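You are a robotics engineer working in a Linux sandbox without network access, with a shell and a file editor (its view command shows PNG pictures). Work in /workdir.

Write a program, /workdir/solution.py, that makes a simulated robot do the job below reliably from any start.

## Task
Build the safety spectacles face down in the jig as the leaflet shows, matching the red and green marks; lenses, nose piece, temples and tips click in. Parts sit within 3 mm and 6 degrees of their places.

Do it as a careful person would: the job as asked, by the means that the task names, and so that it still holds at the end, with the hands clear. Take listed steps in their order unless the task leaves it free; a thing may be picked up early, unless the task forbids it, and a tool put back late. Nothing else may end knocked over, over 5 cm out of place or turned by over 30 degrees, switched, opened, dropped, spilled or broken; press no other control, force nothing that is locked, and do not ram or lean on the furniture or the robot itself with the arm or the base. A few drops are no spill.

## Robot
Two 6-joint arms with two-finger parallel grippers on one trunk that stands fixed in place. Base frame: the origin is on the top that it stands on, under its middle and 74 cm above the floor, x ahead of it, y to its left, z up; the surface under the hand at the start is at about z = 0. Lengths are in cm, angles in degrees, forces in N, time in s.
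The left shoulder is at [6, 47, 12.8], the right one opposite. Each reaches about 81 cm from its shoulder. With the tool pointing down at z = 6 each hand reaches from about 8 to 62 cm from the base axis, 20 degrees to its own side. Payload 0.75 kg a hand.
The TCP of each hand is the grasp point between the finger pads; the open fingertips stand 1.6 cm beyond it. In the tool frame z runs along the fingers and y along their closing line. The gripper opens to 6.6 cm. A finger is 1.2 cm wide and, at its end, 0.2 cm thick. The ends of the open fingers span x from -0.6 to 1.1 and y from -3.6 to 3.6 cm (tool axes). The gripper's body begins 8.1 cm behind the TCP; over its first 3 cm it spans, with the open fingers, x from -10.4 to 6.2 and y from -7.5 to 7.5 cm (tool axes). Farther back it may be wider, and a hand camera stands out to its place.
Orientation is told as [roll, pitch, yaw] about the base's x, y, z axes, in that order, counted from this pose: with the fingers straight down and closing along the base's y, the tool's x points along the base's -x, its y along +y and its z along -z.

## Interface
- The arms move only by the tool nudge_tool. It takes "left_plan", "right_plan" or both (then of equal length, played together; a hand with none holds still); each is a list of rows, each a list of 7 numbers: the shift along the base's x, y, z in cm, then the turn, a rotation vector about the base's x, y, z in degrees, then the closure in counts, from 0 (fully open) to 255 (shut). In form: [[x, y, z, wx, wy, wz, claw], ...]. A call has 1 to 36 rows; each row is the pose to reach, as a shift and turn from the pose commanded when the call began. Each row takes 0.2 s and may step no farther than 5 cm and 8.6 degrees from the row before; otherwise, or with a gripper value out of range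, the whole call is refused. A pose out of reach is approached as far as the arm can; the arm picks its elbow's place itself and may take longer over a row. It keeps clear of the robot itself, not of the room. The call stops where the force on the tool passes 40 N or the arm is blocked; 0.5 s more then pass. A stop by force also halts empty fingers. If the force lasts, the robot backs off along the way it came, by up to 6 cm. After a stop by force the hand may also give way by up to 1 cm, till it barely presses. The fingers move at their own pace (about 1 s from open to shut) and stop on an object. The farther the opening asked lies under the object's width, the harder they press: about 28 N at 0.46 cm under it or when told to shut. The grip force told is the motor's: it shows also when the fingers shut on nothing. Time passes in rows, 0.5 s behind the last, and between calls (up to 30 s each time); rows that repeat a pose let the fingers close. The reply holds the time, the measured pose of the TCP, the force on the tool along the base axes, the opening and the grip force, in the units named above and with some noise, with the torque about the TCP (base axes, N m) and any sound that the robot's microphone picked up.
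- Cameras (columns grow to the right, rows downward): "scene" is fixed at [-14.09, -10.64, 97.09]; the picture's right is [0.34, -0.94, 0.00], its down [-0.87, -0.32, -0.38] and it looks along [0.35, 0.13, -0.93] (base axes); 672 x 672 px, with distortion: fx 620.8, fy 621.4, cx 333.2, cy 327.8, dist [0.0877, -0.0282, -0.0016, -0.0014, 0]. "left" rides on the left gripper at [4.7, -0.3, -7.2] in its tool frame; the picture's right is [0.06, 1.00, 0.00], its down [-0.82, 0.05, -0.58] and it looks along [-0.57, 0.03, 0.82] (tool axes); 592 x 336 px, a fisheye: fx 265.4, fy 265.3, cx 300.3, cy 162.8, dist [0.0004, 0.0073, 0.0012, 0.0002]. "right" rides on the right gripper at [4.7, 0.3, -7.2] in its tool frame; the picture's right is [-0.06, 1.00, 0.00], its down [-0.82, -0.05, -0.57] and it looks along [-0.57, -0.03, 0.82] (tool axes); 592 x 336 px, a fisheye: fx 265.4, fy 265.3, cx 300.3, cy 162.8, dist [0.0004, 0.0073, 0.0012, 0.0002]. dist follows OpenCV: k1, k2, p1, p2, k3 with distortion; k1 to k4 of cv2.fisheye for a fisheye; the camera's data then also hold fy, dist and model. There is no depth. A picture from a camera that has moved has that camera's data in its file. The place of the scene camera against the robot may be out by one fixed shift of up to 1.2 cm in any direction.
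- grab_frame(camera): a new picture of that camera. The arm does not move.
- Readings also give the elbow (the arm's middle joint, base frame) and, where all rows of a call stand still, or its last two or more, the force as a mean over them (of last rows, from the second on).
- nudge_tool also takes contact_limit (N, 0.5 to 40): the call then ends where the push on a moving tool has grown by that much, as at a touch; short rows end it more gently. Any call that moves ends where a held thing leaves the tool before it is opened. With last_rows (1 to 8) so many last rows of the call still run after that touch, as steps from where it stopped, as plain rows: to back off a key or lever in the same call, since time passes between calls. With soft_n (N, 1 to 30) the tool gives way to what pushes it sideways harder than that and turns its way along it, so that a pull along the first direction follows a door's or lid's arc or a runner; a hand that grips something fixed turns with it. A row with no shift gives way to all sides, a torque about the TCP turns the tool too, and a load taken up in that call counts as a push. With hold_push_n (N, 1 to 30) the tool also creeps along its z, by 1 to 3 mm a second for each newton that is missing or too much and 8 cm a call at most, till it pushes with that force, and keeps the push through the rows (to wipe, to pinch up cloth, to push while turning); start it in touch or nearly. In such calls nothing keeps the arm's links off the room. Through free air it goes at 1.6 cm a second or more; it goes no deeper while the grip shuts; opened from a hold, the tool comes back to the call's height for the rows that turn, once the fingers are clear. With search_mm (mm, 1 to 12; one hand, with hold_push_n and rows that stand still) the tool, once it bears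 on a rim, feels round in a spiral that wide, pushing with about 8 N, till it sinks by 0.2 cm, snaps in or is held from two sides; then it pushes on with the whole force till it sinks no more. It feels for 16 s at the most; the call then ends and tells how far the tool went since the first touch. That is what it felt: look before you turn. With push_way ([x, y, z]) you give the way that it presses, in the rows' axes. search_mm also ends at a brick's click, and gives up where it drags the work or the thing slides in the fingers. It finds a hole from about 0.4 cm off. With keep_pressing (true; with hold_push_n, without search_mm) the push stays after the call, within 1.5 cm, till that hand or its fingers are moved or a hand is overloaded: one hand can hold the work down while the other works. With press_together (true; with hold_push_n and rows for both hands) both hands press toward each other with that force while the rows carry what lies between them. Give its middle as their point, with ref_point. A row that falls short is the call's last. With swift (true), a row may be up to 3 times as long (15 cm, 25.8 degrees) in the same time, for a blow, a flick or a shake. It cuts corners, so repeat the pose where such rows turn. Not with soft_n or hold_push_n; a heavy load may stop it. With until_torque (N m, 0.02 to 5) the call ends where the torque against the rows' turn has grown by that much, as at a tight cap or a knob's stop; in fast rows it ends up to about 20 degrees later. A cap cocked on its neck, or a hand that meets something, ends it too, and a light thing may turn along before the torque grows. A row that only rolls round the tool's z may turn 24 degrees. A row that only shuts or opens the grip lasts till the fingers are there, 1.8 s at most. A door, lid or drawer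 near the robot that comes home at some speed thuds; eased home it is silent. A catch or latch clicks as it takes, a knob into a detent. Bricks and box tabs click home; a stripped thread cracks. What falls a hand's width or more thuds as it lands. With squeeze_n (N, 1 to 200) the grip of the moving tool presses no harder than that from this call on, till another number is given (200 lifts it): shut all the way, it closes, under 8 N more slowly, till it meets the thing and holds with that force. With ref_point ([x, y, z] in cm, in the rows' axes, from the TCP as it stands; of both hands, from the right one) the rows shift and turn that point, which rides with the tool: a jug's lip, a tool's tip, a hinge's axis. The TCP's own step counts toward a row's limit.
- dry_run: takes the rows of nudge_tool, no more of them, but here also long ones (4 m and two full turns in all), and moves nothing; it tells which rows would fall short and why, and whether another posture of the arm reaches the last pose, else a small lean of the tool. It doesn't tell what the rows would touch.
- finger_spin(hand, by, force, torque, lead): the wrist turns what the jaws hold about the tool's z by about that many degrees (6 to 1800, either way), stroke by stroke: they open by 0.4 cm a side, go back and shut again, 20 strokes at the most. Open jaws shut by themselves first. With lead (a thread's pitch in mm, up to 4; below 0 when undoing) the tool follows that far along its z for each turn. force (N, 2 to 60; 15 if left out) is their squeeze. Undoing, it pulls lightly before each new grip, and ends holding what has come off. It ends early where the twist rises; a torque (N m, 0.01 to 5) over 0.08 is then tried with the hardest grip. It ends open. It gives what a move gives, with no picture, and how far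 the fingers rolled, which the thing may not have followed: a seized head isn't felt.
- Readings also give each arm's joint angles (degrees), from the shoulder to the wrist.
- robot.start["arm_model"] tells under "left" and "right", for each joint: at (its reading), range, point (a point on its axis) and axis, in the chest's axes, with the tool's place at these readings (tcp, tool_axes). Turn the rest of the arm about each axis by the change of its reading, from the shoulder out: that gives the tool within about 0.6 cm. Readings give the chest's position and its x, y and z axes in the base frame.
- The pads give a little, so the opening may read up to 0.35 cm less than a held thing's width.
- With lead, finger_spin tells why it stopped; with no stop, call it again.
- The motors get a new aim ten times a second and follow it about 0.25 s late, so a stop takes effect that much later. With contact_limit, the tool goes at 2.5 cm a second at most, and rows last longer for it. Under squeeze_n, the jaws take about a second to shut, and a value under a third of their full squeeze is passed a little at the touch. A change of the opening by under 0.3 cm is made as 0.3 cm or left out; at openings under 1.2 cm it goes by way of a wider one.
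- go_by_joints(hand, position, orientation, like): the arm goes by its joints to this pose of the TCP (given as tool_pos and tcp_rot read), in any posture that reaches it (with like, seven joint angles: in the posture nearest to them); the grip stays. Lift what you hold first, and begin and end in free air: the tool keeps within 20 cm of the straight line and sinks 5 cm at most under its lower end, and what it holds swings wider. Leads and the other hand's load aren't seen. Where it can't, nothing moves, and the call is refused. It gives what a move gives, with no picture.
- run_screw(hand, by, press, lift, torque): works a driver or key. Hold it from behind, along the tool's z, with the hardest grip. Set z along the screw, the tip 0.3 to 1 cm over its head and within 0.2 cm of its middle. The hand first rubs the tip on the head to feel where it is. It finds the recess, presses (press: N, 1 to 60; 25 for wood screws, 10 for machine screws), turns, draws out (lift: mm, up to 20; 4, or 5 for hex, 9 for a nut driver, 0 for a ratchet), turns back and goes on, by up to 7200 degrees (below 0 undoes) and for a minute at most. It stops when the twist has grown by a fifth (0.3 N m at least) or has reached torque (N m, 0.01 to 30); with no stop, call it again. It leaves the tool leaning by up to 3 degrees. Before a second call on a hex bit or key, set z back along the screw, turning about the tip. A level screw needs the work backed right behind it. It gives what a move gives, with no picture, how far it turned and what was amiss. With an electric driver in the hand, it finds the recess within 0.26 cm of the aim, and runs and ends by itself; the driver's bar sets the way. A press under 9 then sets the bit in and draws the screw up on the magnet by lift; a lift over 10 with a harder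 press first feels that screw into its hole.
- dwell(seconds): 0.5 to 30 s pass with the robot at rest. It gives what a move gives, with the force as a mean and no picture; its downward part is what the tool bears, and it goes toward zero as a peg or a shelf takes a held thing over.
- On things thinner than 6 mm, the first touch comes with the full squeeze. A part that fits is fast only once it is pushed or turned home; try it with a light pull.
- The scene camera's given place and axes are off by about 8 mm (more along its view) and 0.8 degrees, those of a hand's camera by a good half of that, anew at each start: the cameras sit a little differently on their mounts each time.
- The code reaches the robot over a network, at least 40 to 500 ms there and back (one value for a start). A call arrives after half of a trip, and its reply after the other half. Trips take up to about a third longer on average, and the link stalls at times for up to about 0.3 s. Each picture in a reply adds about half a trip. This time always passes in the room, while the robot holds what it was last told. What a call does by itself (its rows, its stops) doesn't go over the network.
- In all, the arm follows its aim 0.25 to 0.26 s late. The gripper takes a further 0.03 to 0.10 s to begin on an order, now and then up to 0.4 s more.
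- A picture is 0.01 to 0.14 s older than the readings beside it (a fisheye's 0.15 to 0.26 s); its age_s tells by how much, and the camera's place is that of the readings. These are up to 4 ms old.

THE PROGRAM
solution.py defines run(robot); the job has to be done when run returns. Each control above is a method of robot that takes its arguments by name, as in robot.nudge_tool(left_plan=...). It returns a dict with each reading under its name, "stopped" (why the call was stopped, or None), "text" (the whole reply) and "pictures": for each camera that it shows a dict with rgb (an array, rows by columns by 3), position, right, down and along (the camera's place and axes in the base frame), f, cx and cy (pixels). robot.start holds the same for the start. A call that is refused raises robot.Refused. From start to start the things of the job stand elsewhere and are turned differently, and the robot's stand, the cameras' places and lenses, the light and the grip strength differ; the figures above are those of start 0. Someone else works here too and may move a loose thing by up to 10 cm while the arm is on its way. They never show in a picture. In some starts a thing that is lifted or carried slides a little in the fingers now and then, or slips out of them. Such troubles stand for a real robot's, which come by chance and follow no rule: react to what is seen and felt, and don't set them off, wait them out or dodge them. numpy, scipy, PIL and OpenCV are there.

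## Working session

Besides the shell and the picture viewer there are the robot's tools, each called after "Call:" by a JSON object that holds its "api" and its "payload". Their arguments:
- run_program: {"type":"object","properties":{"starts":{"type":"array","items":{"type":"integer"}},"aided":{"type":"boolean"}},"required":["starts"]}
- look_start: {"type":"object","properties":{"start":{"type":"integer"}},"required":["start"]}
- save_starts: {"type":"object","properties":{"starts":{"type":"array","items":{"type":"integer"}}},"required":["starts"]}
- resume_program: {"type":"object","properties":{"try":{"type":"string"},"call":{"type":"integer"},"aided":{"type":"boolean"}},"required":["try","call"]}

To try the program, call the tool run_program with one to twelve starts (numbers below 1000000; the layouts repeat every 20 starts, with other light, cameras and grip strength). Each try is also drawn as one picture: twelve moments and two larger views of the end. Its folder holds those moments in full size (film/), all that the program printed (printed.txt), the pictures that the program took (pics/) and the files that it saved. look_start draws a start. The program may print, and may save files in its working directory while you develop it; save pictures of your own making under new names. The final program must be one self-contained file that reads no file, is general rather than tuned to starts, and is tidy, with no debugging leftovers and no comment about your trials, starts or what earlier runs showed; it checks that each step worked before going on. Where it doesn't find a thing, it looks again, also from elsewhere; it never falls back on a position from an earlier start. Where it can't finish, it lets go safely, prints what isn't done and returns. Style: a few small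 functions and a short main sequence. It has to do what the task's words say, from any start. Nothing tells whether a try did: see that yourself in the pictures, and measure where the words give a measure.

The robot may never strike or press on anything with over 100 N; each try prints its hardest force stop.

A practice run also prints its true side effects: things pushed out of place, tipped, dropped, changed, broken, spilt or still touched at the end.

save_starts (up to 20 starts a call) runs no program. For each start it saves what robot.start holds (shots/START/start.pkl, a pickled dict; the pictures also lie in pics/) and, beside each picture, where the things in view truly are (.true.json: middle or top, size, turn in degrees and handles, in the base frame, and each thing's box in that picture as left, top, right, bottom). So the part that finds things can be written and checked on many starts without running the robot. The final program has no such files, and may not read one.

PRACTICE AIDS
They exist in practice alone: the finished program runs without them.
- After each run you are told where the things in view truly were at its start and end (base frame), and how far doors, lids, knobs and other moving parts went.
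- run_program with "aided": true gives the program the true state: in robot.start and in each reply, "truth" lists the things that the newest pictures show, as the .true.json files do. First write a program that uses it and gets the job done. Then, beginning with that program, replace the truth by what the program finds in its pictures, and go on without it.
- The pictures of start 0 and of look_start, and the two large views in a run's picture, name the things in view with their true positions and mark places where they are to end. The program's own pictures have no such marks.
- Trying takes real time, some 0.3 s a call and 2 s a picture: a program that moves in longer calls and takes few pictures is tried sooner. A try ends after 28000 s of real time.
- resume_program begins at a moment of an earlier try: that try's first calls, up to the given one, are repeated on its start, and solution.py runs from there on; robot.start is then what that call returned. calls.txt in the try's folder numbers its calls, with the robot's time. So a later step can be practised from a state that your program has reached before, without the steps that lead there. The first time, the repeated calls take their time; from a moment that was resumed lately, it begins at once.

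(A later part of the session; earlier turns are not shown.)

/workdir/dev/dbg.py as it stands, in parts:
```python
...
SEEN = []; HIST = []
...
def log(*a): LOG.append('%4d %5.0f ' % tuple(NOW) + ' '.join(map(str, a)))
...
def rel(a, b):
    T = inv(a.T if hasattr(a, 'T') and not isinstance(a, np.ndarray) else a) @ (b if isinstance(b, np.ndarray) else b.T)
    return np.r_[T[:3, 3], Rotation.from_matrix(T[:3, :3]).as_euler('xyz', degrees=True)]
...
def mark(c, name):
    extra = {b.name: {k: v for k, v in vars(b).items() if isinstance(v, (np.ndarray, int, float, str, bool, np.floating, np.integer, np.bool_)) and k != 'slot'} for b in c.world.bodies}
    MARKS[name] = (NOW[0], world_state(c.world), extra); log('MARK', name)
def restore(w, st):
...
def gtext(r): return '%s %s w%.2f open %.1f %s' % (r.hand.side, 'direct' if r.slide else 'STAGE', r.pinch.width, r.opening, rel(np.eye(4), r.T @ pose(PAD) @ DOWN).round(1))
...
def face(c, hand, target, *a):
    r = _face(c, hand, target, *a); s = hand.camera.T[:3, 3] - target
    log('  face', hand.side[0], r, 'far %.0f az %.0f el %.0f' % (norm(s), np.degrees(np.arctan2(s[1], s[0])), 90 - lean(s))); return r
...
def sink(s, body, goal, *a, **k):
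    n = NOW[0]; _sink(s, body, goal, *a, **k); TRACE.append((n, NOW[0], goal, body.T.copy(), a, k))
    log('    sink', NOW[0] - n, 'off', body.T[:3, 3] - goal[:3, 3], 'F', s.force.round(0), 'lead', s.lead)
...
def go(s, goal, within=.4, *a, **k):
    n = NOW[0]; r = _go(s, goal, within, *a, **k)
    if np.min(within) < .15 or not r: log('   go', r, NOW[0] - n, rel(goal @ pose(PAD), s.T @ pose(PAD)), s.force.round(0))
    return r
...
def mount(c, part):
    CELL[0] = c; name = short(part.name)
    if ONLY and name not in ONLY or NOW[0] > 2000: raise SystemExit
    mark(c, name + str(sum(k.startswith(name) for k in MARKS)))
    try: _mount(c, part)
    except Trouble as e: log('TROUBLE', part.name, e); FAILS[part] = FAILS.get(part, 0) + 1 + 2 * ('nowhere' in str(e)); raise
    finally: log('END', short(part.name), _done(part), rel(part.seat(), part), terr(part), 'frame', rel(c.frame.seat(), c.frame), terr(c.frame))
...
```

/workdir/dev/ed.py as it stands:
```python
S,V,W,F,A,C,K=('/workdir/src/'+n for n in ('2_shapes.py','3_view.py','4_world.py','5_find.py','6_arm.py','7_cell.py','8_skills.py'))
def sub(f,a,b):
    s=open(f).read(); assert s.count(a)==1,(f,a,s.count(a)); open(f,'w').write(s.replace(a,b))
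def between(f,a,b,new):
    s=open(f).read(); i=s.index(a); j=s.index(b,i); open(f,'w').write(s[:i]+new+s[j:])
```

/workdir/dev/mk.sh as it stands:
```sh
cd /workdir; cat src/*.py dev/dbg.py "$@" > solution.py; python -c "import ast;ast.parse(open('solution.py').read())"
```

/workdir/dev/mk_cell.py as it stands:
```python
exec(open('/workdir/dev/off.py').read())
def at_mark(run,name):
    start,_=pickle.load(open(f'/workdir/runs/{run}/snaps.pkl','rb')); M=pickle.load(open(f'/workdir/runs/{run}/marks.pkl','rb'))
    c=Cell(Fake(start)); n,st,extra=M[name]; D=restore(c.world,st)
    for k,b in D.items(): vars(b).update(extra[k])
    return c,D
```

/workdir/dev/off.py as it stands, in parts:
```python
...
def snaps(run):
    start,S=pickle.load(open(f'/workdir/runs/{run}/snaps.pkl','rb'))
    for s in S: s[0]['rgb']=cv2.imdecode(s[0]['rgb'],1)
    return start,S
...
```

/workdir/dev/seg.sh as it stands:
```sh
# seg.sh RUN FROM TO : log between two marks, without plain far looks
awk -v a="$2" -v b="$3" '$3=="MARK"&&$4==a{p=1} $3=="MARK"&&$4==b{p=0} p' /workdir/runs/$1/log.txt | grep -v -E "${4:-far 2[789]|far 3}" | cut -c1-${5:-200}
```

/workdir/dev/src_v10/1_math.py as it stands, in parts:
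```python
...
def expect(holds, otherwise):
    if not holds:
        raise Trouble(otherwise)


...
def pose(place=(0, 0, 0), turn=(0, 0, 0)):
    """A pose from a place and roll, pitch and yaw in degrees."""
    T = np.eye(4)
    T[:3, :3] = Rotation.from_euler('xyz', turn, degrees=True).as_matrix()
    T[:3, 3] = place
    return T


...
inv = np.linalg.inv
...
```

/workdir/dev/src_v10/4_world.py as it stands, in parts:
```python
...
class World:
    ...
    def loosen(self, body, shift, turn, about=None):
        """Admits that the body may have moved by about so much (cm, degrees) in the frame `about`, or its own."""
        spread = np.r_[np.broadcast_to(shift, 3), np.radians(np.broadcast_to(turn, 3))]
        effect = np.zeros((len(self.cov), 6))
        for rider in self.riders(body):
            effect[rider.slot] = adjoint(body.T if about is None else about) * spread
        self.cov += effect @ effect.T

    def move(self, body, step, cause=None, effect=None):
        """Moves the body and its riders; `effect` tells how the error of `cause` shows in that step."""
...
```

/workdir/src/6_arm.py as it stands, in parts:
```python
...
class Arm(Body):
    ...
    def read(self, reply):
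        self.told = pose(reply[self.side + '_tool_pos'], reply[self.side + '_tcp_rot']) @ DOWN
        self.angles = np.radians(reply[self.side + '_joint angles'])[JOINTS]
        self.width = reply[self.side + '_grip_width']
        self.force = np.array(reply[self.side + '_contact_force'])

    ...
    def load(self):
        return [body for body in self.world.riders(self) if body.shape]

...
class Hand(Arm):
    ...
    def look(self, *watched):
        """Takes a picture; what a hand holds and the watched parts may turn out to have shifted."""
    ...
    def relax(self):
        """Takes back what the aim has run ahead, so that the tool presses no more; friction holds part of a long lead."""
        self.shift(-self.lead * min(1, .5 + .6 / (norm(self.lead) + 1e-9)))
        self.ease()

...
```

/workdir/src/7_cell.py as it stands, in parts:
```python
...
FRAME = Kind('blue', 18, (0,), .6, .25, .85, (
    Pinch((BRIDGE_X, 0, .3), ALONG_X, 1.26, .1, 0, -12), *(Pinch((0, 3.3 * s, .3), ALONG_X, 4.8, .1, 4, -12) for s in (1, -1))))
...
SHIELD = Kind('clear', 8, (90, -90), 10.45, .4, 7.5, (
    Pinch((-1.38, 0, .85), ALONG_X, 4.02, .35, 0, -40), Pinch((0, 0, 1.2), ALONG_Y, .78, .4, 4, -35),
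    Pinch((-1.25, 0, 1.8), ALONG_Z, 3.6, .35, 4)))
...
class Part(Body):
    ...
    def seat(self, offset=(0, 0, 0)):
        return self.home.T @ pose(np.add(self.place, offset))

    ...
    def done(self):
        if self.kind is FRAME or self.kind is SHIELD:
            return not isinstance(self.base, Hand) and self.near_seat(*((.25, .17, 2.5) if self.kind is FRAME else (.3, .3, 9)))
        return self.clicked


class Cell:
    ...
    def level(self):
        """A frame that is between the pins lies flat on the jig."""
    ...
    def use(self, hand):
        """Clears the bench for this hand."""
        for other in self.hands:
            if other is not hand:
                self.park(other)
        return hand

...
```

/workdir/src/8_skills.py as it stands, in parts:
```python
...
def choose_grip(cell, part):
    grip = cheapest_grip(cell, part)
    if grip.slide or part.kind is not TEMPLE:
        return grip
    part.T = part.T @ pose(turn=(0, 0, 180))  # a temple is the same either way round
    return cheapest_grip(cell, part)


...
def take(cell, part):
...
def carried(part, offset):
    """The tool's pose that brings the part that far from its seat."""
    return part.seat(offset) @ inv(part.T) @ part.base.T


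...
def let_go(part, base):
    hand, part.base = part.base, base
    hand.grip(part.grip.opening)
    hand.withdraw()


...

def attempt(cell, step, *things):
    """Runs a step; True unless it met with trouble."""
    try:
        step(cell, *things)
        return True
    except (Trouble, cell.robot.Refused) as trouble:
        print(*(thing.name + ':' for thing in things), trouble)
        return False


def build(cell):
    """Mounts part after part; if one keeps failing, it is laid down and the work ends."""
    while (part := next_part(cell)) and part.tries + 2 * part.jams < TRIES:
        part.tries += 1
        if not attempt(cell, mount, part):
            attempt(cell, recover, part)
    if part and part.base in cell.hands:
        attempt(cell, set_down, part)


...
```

```bash
cd /workdir; cp solution.py dev/solution_040.py; ls runs/040_start142/film; ls runs/040_start142/pics | grep png | tail -30 | tr '\n' ' '; tail -22 runs/040_start142/calls.txt | tr '\n' ';'
```

```text
00_0s.png
01_46s.png
02_97s.png
03_150s.png
04_256s.png
05_403s.png
06_602s.png
07_743s.png
08_924s.png
09_1139s.png
10_1401s.png
11_1687s.png
745_right.png 746_left.png 756_right.png 757_left.png 796_right.png 797_left.png 808_right.png 809_left.png 817_right.png 818_left.png 853_right.png 854_left.png 859_right.png 860_left.png 873_right.png 875_right.png 884_right.png 894_right.png 895_left.png 910_right.png 911_left.png 954_right.png 955_left.png 965_right.png 967_right.png 976_right.png 984_right.png 985_left.png 994_right.png 995_left.png 943 1641.0 s nudge_tool;944 1642.2 s nudge_tool;945 1643.3 s nudge_tool;946 1644.4 s nudge_tool;947 1645.5 s nudge_tool;948 1646.5 s nudge_tool;949 1647.6 s nudge_tool;950 1648.7 s nudge_tool;951 1649.8 s nudge_tool;952 1650.9 s nudge_tool;953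 1652.0 s nudge_tool;954 1654.3 s nudge_tool;955 1655.4 s nudge_tool;956 1656.5 s nudge_tool;957 1657.6 s nudge_tool;958 1658.0 s grab_frame;959 1659.3 s grab_frame;960 1665.9 s nudge_tool;961 1671.6 s nudge_tool;962 1676.1 s nudge_tool;963 1681.9 s nudge_tool;964 1686.4 s nudge_tool;
```

View /workdir/runs/040_start142/film.png

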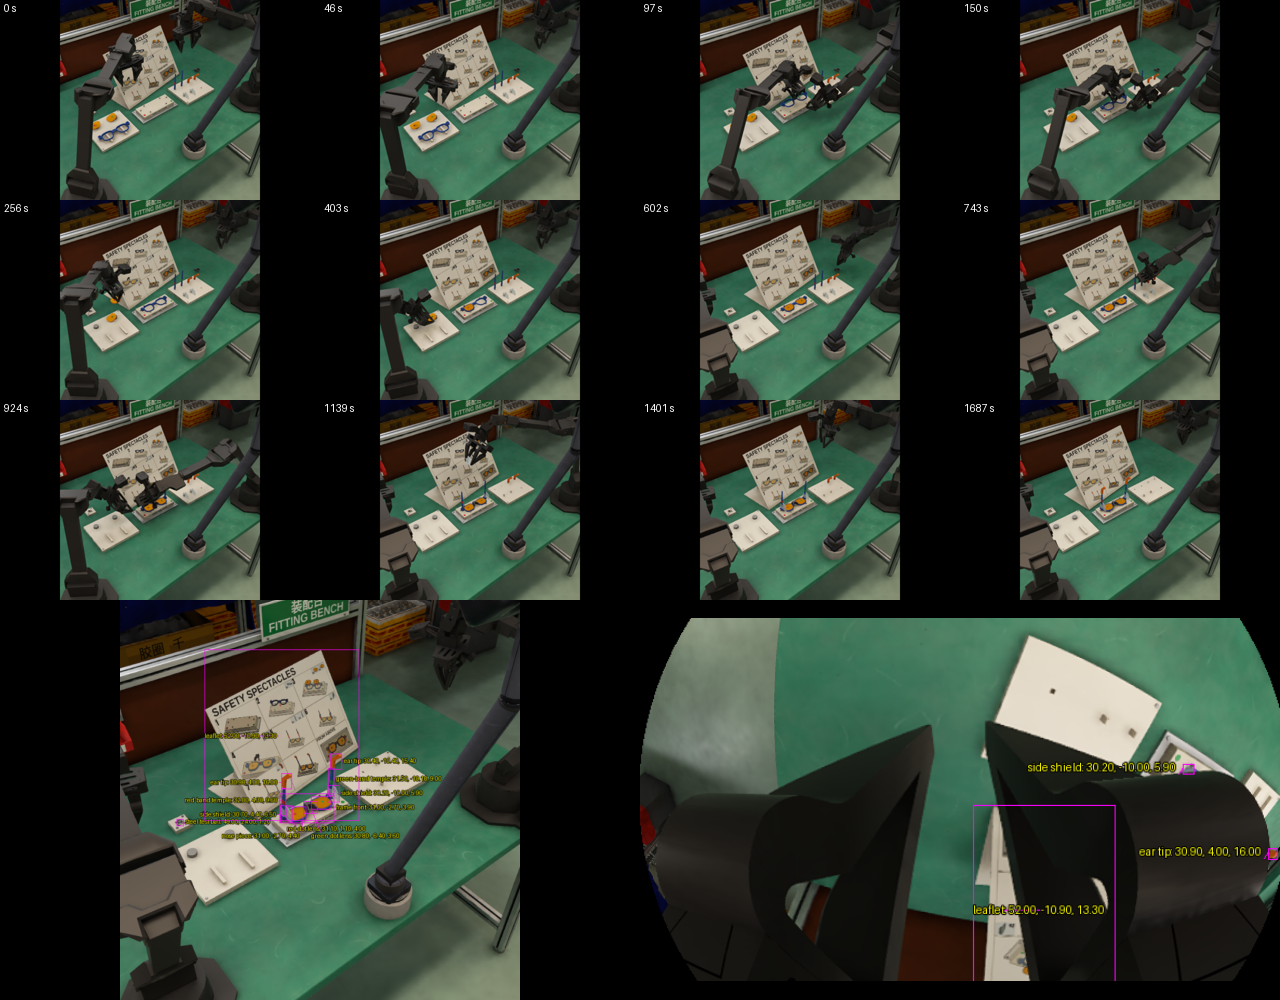

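```bash
cd /workdir; python - <<'E'
import cv2,numpy as np
P='runs/040_start142/pics/'
names=['860_left','895_left','955_left','985_left','995_left','994_right']
ims=[]
for n in names:
    im=cv2.imread(P+n+'.png'); im=cv2.resize(im,None,fx=1.3,fy=1.3,interpolation=cv2.INTER_CUBIC); cv2.putText(im,n,(10,25),0,.8,(0,255,255),2); ims.append(im)
cv2.imwrite('/tmp/s142.png',np.vstack([np.hstack(ims[i:i+2]) for i in (0,2,4)]))
E
grep -n grab_frame runs/040_start142/calls.txt | tail -22 | cut -d: -f2 | tr '\n' ';'
```

```text
792 1367.2 s grab_frame;793 1368.7 s grab_frame;798 1377.0 s grab_frame;799 1378.7 s grab_frame;811 1425.6 s grab_frame;813 1428.2 s grab_frame;822 1440.2 s grab_frame;832 1472.9 s grab_frame;833 1473.6 s grab_frame;847 1489.6 s grab_frame;848 1490.3 s grab_frame;891 1540.1 s grab_frame;892 1540.8 s grab_frame;901 1571.0 s grab_frame;903 1573.5 s grab_frame;912 1585.3 s grab_frame;920 1615.0 s grab_frame;921 1616.1 s grab_frame;930 1626.3 s grab_frame;931 1627.5 s grab_frame;958 1658.0 s grab_frame;959 1659.3 s grab_frame;
```

View /tmp/s142.png

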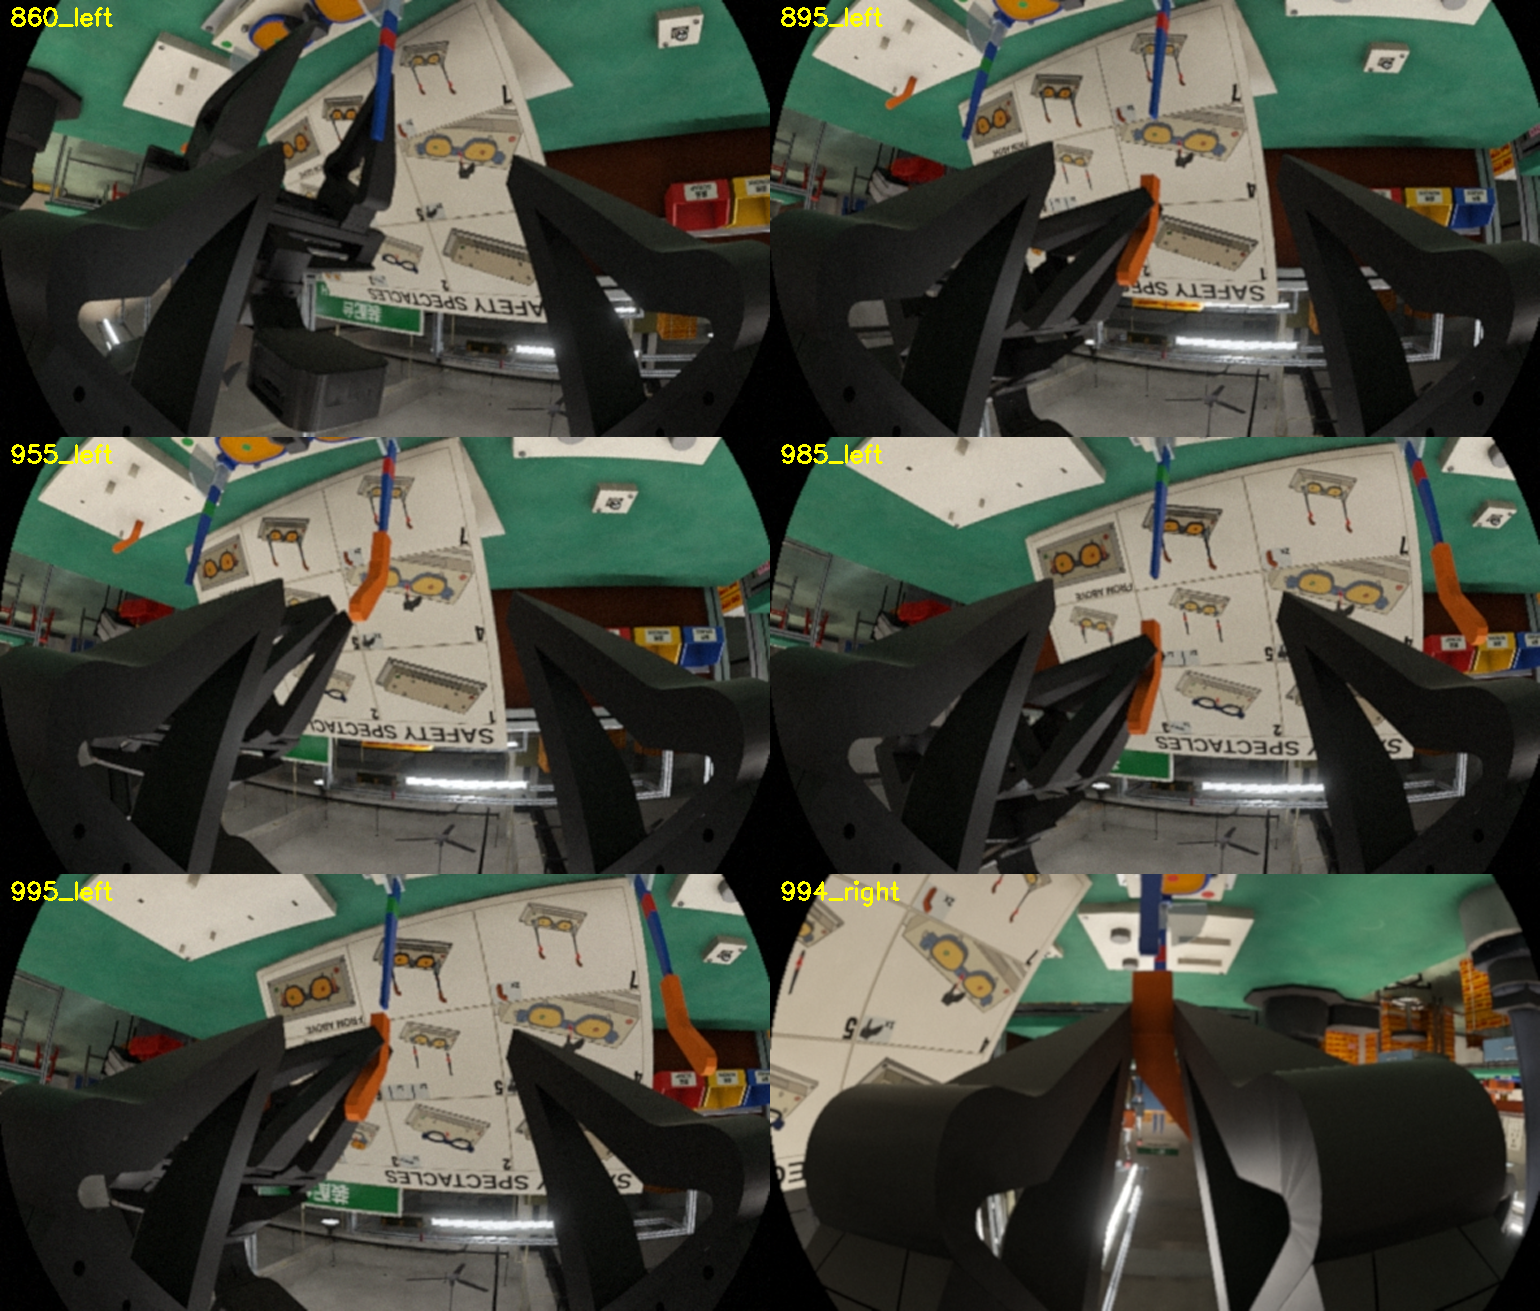

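```bash
cd /workdir; export OMP_NUM_THREADS=1 OPENBLAS_NUM_THREADS=1; cat > /tmp/t9.py <<'E'
exec(open('/workdir/dev/mk_cell.py').read())
import time
for run in sys.argv[1:]:
  start,S=pickle.load(open(f'/workdir/runs/{run}/snaps.pkl','rb')); M=pickle.load(open(f'/workdir/runs/{run}/marks.pkl','rb'))
  c,D=at_mark(run,list(M)[-1]); restore(c.world,S[-1][4])
  for p in c.parts: p.clicked=p.kind not in (FRAME,SHIELD)
  f=c.frame; c.world.move(f,f.seat()@pose((0,.3,.3),(2.6,-3,-2))@inv(f.T))
  t=time.time(); g=choose_grip(c,f)
  print(run,c.bench.T[:2,3].round(),'%.1fs'%(time.time()-t),'%.1f'%g.cost,g.hand and gtext(g))
E
(python /tmp/t9.py 039_start122 039_start125 039_start127 039_start130 037_start87 037_start96 > /tmp/a.txt &) ; python /tmp/t9.py 037_start100 037_start104 037_start106 037_start112 037_start119 036_start88 035_start73; sleep 5; cat /tmp/a.txt; grep -l "MARK fra1" runs/03*/log.txt | while read f; do echo $f $(grep "MARK" $f | awk '{print $NF}' | tr '\n' ' '); done | cut -c1-220
```

```text
037_start100 [26.  2.] 3.2s 2.8 left direct w1.01 open 1.7 [  1.1   7.   10.9  -0.3 -50.1 -89.7]
037_start104 [26. 12.] 2.7s 2.7 left direct w1.01 open 1.7 [  1.1   7.1  10.9  -0.2 -50.3 -91.2]
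037_start106 [21. -8.] 3.1s 2.8 left direct w1.01 open 1.7 [  1.1   7.1  10.9  -0.7 -50.3 -90.4]
037_start112 [21.  2.] 3.0s 2.4 left direct w1.01 open 1.7 [  1.1   7.   11.   -1.5 -49.3 -88.7]
037_start119 [31. -3.] 2.9s 3.1 left direct w1.01 open 1.7 [  1.1   7.1  10.9  -0.3 -50.1 -88. ]
036_start88 [31. -3.] 3.0s 3.1 left direct w1.01 open 1.7 [  1.1   7.1  10.9  -0.4 -50.1 -90.1]
035_start73 [26. -3.] 3.0s 2.7 left direct w1.01 open 1.7 [  1.1   7.   10.9  -0.9 -49.8 -88.4]
039_start122 [31. -3.] 3.0s 3.2 left direct w1.01 open 1.7 [  1.1   7.1  10.9  -0.5 -50.2 -88.6]
039_start125 [21.  7.] 2.9s 2.5 left direct w1.01 open 1.7 [  1.1   7.1  10.9  -0.7 -50.3 -89.8]
039_start127 [31.  7.] 2.6s 3.0 left direct w1.01 open 1.7 [  1.1   7.   10.9   0.1 -49.9 -90.8]
039_start130 [31.  2.] 2.9s 3.1 left direct w1.01 open 1.7 [  1.    7.   10.9   0.9 -50.  -89.9]
037_start87 [31.  7.] 2.6s 2.9 left direct w1.01 open 1.7 [  1.    7.   10.9   0.4 -49.8 -90.6]
037_start96 [26.  7.] 3.0s 2.7 left direct w1.01 open 1.7 [  1.1   7.   10.9  -0.2 -50.1 -89.5]
runs/030_start15/log.txt fra0 redlen0 grelen0 nospie0 redtem0 gretem0 fra1 fra2 fra3
runs/031_start21/log.txt fra0 redlen0 redlen1 redlen2 grelen0 grelen1 nospie0 nospie1 gretem0 redtem0 greshi0 redshi0 redtip0 redtip1 redtip2 redtip3 redtip4 fra1 fra2 fra3
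runs/031_start24/log.txt fra0 redlen0 grelen0 grelen1 nospie0 nospie1 gretem0 gretem1 gretem2 redtem0 redshi0 redtip0 fra1 redtip1 redtip2 redtip3 redtip4
runs/031_start32/log.txt fra0 fra1 redlen0 grelen0 nospie0 gretem0 redtem0 redtem1 redtem2 greshi0 gretip0
runs/032_start45/log.txt fra0 redlen0 grelen0 grelen1 nospie0 nospie1 nospie2 nospie3 nospie4 nospie5 gretem0 redtem0 redtem1 redtem2 redtem3 redtem4 redtem5 fra1 fra2 fra3 greshi0 gretip0
runs/032_start52/log.txt fra0 fra1 redlen0 redlen1 redlen2 redlen3 redlen4 redlen5 grelen0 grelen1 nospie0 gretem0 gretem1 gretem2 gretem3 gretem4 gretem5 redtem0 redshi0 redtip0
runs/032_start54/log.txt fra0 fra1 redlen0 redlen1 grelen0 nospie0 gretem0 redtem0 greshi0 redshi0 redtip0 gretip0
runs/032_start56/log.txt fra0 redlen0 grelen0 nospie0 nospie1 nospie2 nospie3 nospie4 nospie5 fra1 fra2 gretem0 redtem0 greshi0 redshi0 redtip0 redtip1 gretip0
runs/032_start57/log.txt fra0 redlen0 grelen0 nospie0 gretem0 redtem0 redtem1 fra1 fra2 fra3 fra4 fra5 fra6 redtem2 redtem3 redtem4 redtem5 redtem6 greshi0 gretip0
runs/035_start61/log.txt fra0 redlen0 grelen0 nospie0 fra1 gretem0 redtem0 greshi0 redshi0 redtip0 gretip0
runs/036_start95/log.txt fra0 fra1 fra2 redlen0 grelen0 nospie0 gretem0 redtem0 redtem1 fra3 redtem2 redtem3 greshi0 redshi0 redtip0 gretip0
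runs/036_start96/log.txt fra0 redlen0 grelen0 nospie0 gretem0 gretem1 fra1 gretem2 gretem3 redtem0 redtem1 redtem2 redtem3 redtem4 redtem5 redtem6 redtem7 redtem8 redtem9 redtem10 redtem11
runs/036_start98/log.txt fra0 fra1 redlen0 grelen0 nospie0 gretem0 redtem0 greshi0 fra2 redshi0 redtip0 gretip0
runs/037_start116/log.txt fra0 redlen0 grelen0 nospie0 fra1 gretem0 redtem0 greshi0 redshi0 redtip0 gretip0
runs/039_start127/log.txt fra0 redlen0 grelen0 nospie0 nospie1 nospie2 fra1 nospie3 redtem0 gretem0 greshi0 redshi0 redtip0 gretip0
```

```bash
cd /workdir; sh dev/seg.sh 036_start95 fra3 redtem2 'sink|face|recognise' 210 | head -30; echo; sh dev/seg.sh 036_start98 fra2 redshi0 'sink|face|recognise' 210 | head -30; echo; sh dev/seg.sh 031_start21 fra1 FINAL 'sink|face|recognise|look' 210 | head -30; cat dev/x4.py
```

```text
 745  1175 MARK fra3
 754  1210    look 158 r 0.4s ben:0.96 fra:0.90  |fra moved [-0.14 -0.23 -0.03 -0.05  1.51  0.3 ]
 759  1216    look 159 r 0.4s ben:0.96 fra:0.89 redshi:0.57  |fra moved [ 0.01  0.02  0.01  0.08  0.19 -0.1 ]
 764  1221    go True 5 [-0.03 -0.    0.07  0.22 -0.34  0.11] [ 3.  7. -0.]
 770  1228    look 160 r 0.5s ben:0.96 fra:0.89  |fra moved [-0.13  0.01  0.06  0.52 -0.08  1.29]
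 770  1228   take fra [-0.19  0.02  4.14  1.77  5.89  3.27] (err [-0.35  0.12  0.15] tilt 6 yaw -87.0 z 7.6) inhand [ 0.25  0.01  0.21  1.02 -0.36  0.77] grip right direct w0.39 open 1.8 [  1.4  -7.2   3.4   0.
 777  1249    look 161 r 0.4s ben:0.98 fra:0.93  |fra moved [-0.   -0.01 -0.03 -0.18 -0.13  0.07]
 778  1249    look 162 l 0.4s ben:0.95 fra:0.90  |fra moved [ 0.    0.06 -0.15  0.04 -0.24 -0.13]
 788  1259    look 163 r 0.4s ben:0.99 fra:0.89  |fra moved [-0.   -0.   -0.   -0.04 -0.06  0.02]
 789  1259    look 164 l 0.5s ben:0.96 fra:0.97  |fra moved [ 0.02  0.01 -0.04 -0.03 -0.3   0.02]
 795  1266   hover fra [-0.03 -0.07  0.86 -0.47 -0.13 -0.21] (err [-0.35  0.15  0.07] tilt 0 yaw -90.0 z 4.4)
 804  1274   lay r w0.27 fra [ 0.03  0.01  0.03 -0.13 -0.22 -0.15] (err [-0.28  0.13  0.04] tilt 0 yaw -90.0 z 3.6)
 806  1275    look 165 r 0.4s ben:0.97 fra:0.85  |fra moved [-0.03  0.01  0.03  0.15  0.08  0.07]
 807  1275    look 166 l 0.5s ben:0.94 fra:0.96  |fra moved [-0.    0.04 -0.03  0.03 -0.04  0.03]
 812  1283    look 167 r 0.5s ben:0.96 fra:0.94  |fra moved [ 0.02  0.04 -0.    0.02  0.18  0.1 ]
 813  1283    look 168 l 0.5s ben:0.96 fra:0.97  |fra moved [-0.   -0.03 -0.01 -0.05 -0.21 -0.03]
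 813  1283   leave fra [0.04 0.03 0.05 0.02 0.01 0.06] (err [-0.28  0.15  0.07] tilt 0 yaw -90.0 z 3.6)
 813  1283 END fra True [ 0.04  0.03 -0.   -0.    0.    0.06] (err [-0.28  0.15  0.01] tilt 0 yaw -90.0 z 3.6) frame [ 0.04  0.03 -0.   -0.    0.    0.06] (err [-0.28  0.15  0.01] tilt 0 yaw -90.0 z 3.6)

 590   894 MARK fra2
 596   914    look 146 l 0.4s ben:0.99 fra:0.97  |fra moved [ 0.18  0.08 -0.38  0.    0.07  0.11]
 598   916    look 147 l 0.5s ben:0.96 fra:0.90  |fra moved [ 0.05 -0.04  0.11  0.09 -0.14 -0.18]
 602   919    go True 4 [ 0.01 -0.01  0.01 -0.15 -0.02 -0.17] [ 0.  2. -3.]
 608   925    look 148 l 0.7s ben:0.87 fra:0.90  |fra moved [ 0.32  0.03  0.21  0.84 -0.23  1.85]
 608   925   take fra [ 0.17 -0.32  3.96  2.69 -2.05  0.38] (err [-0.73  0.07 -0.24] tilt 4 yaw -89.0 z 7.6) inhand [0.2  0.03 0.24 1.79 0.57 1.55] grip left direct w0.39 open 1.8 [  1.4   7.2   3.4   0.3 -34.5
 615   945    look 149 l 0.5s ben:0.92 fra:0.92  |fra moved [ 0.13  0.   -0.05  0.36  0.09  0.93]
 616   945    look 150 r 0.5s ben:0.84 fra:0.91 grelen:0.36  |fra moved [ 0.17 -0.06 -0.4  -0.1  -0.66  0.02]
 623   950    look 151 l 0.5s ben:0.98 fra:0.92  |fra moved [ 0.01  0.    0.    0.07 -0.03  0.17]
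 624   950    look 152 r 0.5s ben:0.82 fra:0.90  |fra moved [-0.   -0.01  0.02  0.06  0.25  0.02]
 628   955   hover fra [-0.03  0.16  0.68  0.81  0.33  0.76] (err [-0.5   0.07 -0.12] tilt 1 yaw -89.0 z 4.2)
 634   959   lay l w0.30 fra [ 0.08 -0.06  0.27  0.81  0.11  0.96] (err [-0.4   0.15 -0.13] tilt 1 yaw -89.0 z 3.8)
 636   960    look 153 l 0.5s ben:0.97 fra:0.84  |fra moved [-0.07  0.    0.02 -0.1   0.08 -0.38]
 637   960    look 154 r 0.5s ben:0.82 fra:0.93  |fra moved [ 0.01  0.    0.03  0.02  0.2  -0.07]
 642   966    look 155 l 0.6s ben:0.99 fra:0.94  |fra moved [ 0.01 -0.07  0.27 -0.16 -0.01  0.23]
 643   966    look 156 r 0.5s ben:0.84 fra:0.97  |fra moved [-0.    0.01 -0.01 -0.21  0.26 -0.16]
 643   966   leave fra [ 0.07 -0.04  0.06 -0.1   0.22 -0.15] (err [-0.51  0.08 -0.14] tilt 0 yaw -90.0 z 3.6)
 643   966 END fra True [ 0.07 -0.04  0.    0.    0.   -0.15] (err [-0.51  0.08 -0.2 ] tilt 0 yaw -90.0 z 3.6) frame [ 0.07 -0.04  0.    0.    0.   -0.15] (err [-0.51  0.08 -0.2 ] tilt 0 yaw -90.0 z 3.6)

1781  2453 MARK fra1
1788  2479   take TROUBLE it is not where it was
1788  2479 TROUBLE frame it is not where it was
1788  2479 END fra False [-0.54  0.32  0.03 -0.02 -0.04  3.46] (err [-4.91  1.27 -0.96] tilt 94 yaw -68.0 z 4.4) frame [-0.54  0.32  0.03 -0.02 -0.04  3.46] (err [-4.91  1.27 -0.96] tilt 94 yaw -68.0 z 4.4)
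1788  2479   recover fra [-0.54  0.32  0.03 -0.02 -0.04  3.46] (err [-4.91  1.27 -0.96] tilt 94 yaw -68.0 z 4.4)
1788  2479 MARK fra2
1792  2495   examine False fra [-0.48  0.63  0.04 -0.08 -0.02  2.84] (err [-4.84  1.58 -0.94] tilt 94 yaw -68.0 z 4.4) [30.69  7.57  2.89]
1804  2533   examine False fra [-0.48  0.63  0.04 -0.08 -0.03  2.79] (err [-4.83  1.58 -0.93] tilt 94 yaw -68.0 z 4.4) [40.79  4.29  0.01]
1810  2550   examine False fra [-0.48  0.63  0.04 -0.08 -0.03  2.8 ] (err [-4.84  1.57 -0.93] tilt 94 yaw -68.0 z 4.4) [34.98  7.89  3.55]
1819  2570   examine False fra [  4.92  -1.62   0.87 -93.82  71.84 107.79] (err [ 0.05 -0.85 -0.65] tilt 94 yaw -68.0 z 4.4) [33.13  9.3   3.65]
1825  2589   examine False fra [  5.07  -2.2    0.41 -91.96  72.23 110.06] (err [ 0.21 -1.43 -1.1 ] tilt 94 yaw -68.0 z 4.4) [36.63  0.96  0.75]
1860  2694 TROUBLE frame it is nowhere to be seen
1860  2694 END fra False [  5.07  -2.21   0.41 -91.95  72.22 110.05] (err [ 0.2  -1.44 -1.09] tilt 94 yaw -68.0 z 4.4) frame [  5.07  -2.21   0.41 -91.95  72.22 110.05] (err [ 0.2  -1.44 -1.09] tilt 94 yaw -68.
1860  2694   recover fra [  5.07  -2.21   0.41 -91.95  72.22 110.05] (err [ 0.2  -1.44 -1.09] tilt 94 yaw -68.0 z 4.4)
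1860  2694 MARK fra3
1869  2720   examine False fra [  5.07  -2.21   0.41 -91.87  72.21 110.16] (err [ 0.21 -1.44 -1.09] tilt 94 yaw -68.0 z 4.4) [36.31  5.07  3.  ]
1875  2742   examine False fra [  5.07  -2.21   0.41 -91.91  72.23 110.08] (err [ 0.2  -1.44 -1.09] tilt 94 yaw -68.0 z 4.4) [40.45  4.69  0.3 ]
1882  2755   examine False fra [  5.07  -2.21   0.41 -91.9   72.25 110.11] (err [ 0.21 -1.44 -1.08] tilt 94 yaw -68.0 z 4.4) [34.89  8.02  3.64]
1889  2775   examine False fra [  5.06  -2.18   0.34 -92.21  71.61 109.68] (err [ 0.2  -1.41 -1.14] tilt 94 yaw -68.0 z 4.4) [35.39  7.5   2.07]
1924  2884 TROUBLE frame it is nowhere to be seen
1924  2884 END fra False [  5.06  -2.15   0.35 -92.26  71.53 109.62] (err [ 0.19 -1.36 -1.12] tilt 94 yaw -68.0 z 4.4) frame [  5.06  -2.15   0.35 -92.26  71.53 109.62] (err [ 0.19 -1.36 -1.12] tilt 94 yaw -68.
1924  2884   recover fra [  5.06  -2.15   0.35 -92.26  71.53 109.62] (err [ 0.19 -1.36 -1.12] tilt 94 yaw -68.0 z 4.4)
1926  2893 FINAL fra False [  5.06  -2.15   0.35 -92.26  71.53 109.62]
1926  2893 FINAL redlen False [  4.14 -28.79 -12.39 -89.48  67.76 110.2 ]
1926  2893 FINAL grelen False [  7.24 -15.22  -9.37 -91.93  68.23 106.66]
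1926  2893 FINAL nospie True [ 0.04  0.06  0.11  0.18  0.75 -0.09]
1926  2893 FINAL gretem True [-0.04  0.08  0.03  0.03  0.91 -1.5 ]
1926  2893 FINAL redtem True [-0.08  0.04  0.11 -0.79  1.35 -5.24]
1926  2893 FINAL greshi True [ 0.07 -0.02 -0.04 -1.67 -1.15 -0.45]
1926  2893 FINAL redshi True [ 0.03 -0.03 -0.06  1.3  -1.79  0.19]

def plan_drops(start):
    r = np.random.default_rng(int(abs(start['left_tool_pos'][0] * 1e4 + start['right_tool_pos'][1] * 777)))
    if r.uniform() < .75: DROP[str(r.choice(['redlen', 'grelen']))] = r.uniform(.05, .99)
    GIVE_UP[0] = 5; log('PLAN', DROP)
```

```bash
cd /workdir; python - <<'E'
exec(open('/workdir/dev/ed.py').read())
sub(K,'''def attempt(cell, step, *things):''','''def review(cell):
    """Looks at the finished spectacles from both sides, as a hard push may have levered the frame up onto a pin."""
    frame, eyes, seen = cell.frame, [], False
    cell.world.loosen(frame, .15, 1.5)
    for hand in cell.hands:
        if cell.face(cell.use(hand), frame.T[:3, 3], 17, -30, eyes):
            hand.look(frame)
            eyes.append(hand.camera.T[:3, 3])
            seen |= frame.seen()
    if eyes and not seen:
        frame.shape = None
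    expect(frame.done(), 'the frame has left its seat')


def attempt(cell, step, *things):''')
sub(K,'''            attempt(cell, recover, part)
''','''            attempt(cell, recover, part)
        if all(other.done() for other in cell.parts):
            attempt(cell, review)
''')
E
cat > dev/x5.py <<'E'

_review = review; UPSET = [2]
def told(c, what):
    t = [t for t in SEEN if 'frame' in t['name']]
    log(what, c.frame.done(), rel(c.frame.seat(), c.frame), 'true', t and (t[0]['centre'], t[0].get('tilt'), t[0]['yaw']))
    print(what, c.frame.done(), rel(c.frame.seat(), c.frame), 'true', t and (t[0]['centre'], t[0].get('tilt'), t[0]['yaw']))
def review(c):
    mark(c, 'review%d' % len(MARKS))
    try: _review(c)
    finally: told(c, 'REVIEW')
    if UPSET[0]:
        UPSET[0] -= 1; f = c.frame; c.world.clicked = False
        r = np.random.default_rng(NOW[0]); a = r.uniform(0, 2 * np.pi); aside = .42 * np.cos(a), .42 * np.sin(a)
        kept = f.T; c.world.move(f, pose((0, 0, 0))); f.done = lambda: False
        try: take(c, f)
        finally: del f.done
        h = f.base; h.go(carried(f, (*aside, 2)), .15); h.look(); h.go(carried(f, (*aside, 1.2)), .1)
        h.sink(f, f.seat((*aside, .45)), .12, 3, give=.25); h.relax(); let_go(f, f.home)
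        c.world.move(f, f.seat() @ inv(f.T)); c.level(); log('UPSET', aside)
        try: _review(c)
        finally: told(c, 'AFTER UPSET')
E
sed -i 's/NOW\[0\] > 2000/NOW[0] > 2600/' dev/dbg.py; sh dev/mk.sh dev/x5.py
```

```text
(no output)
```

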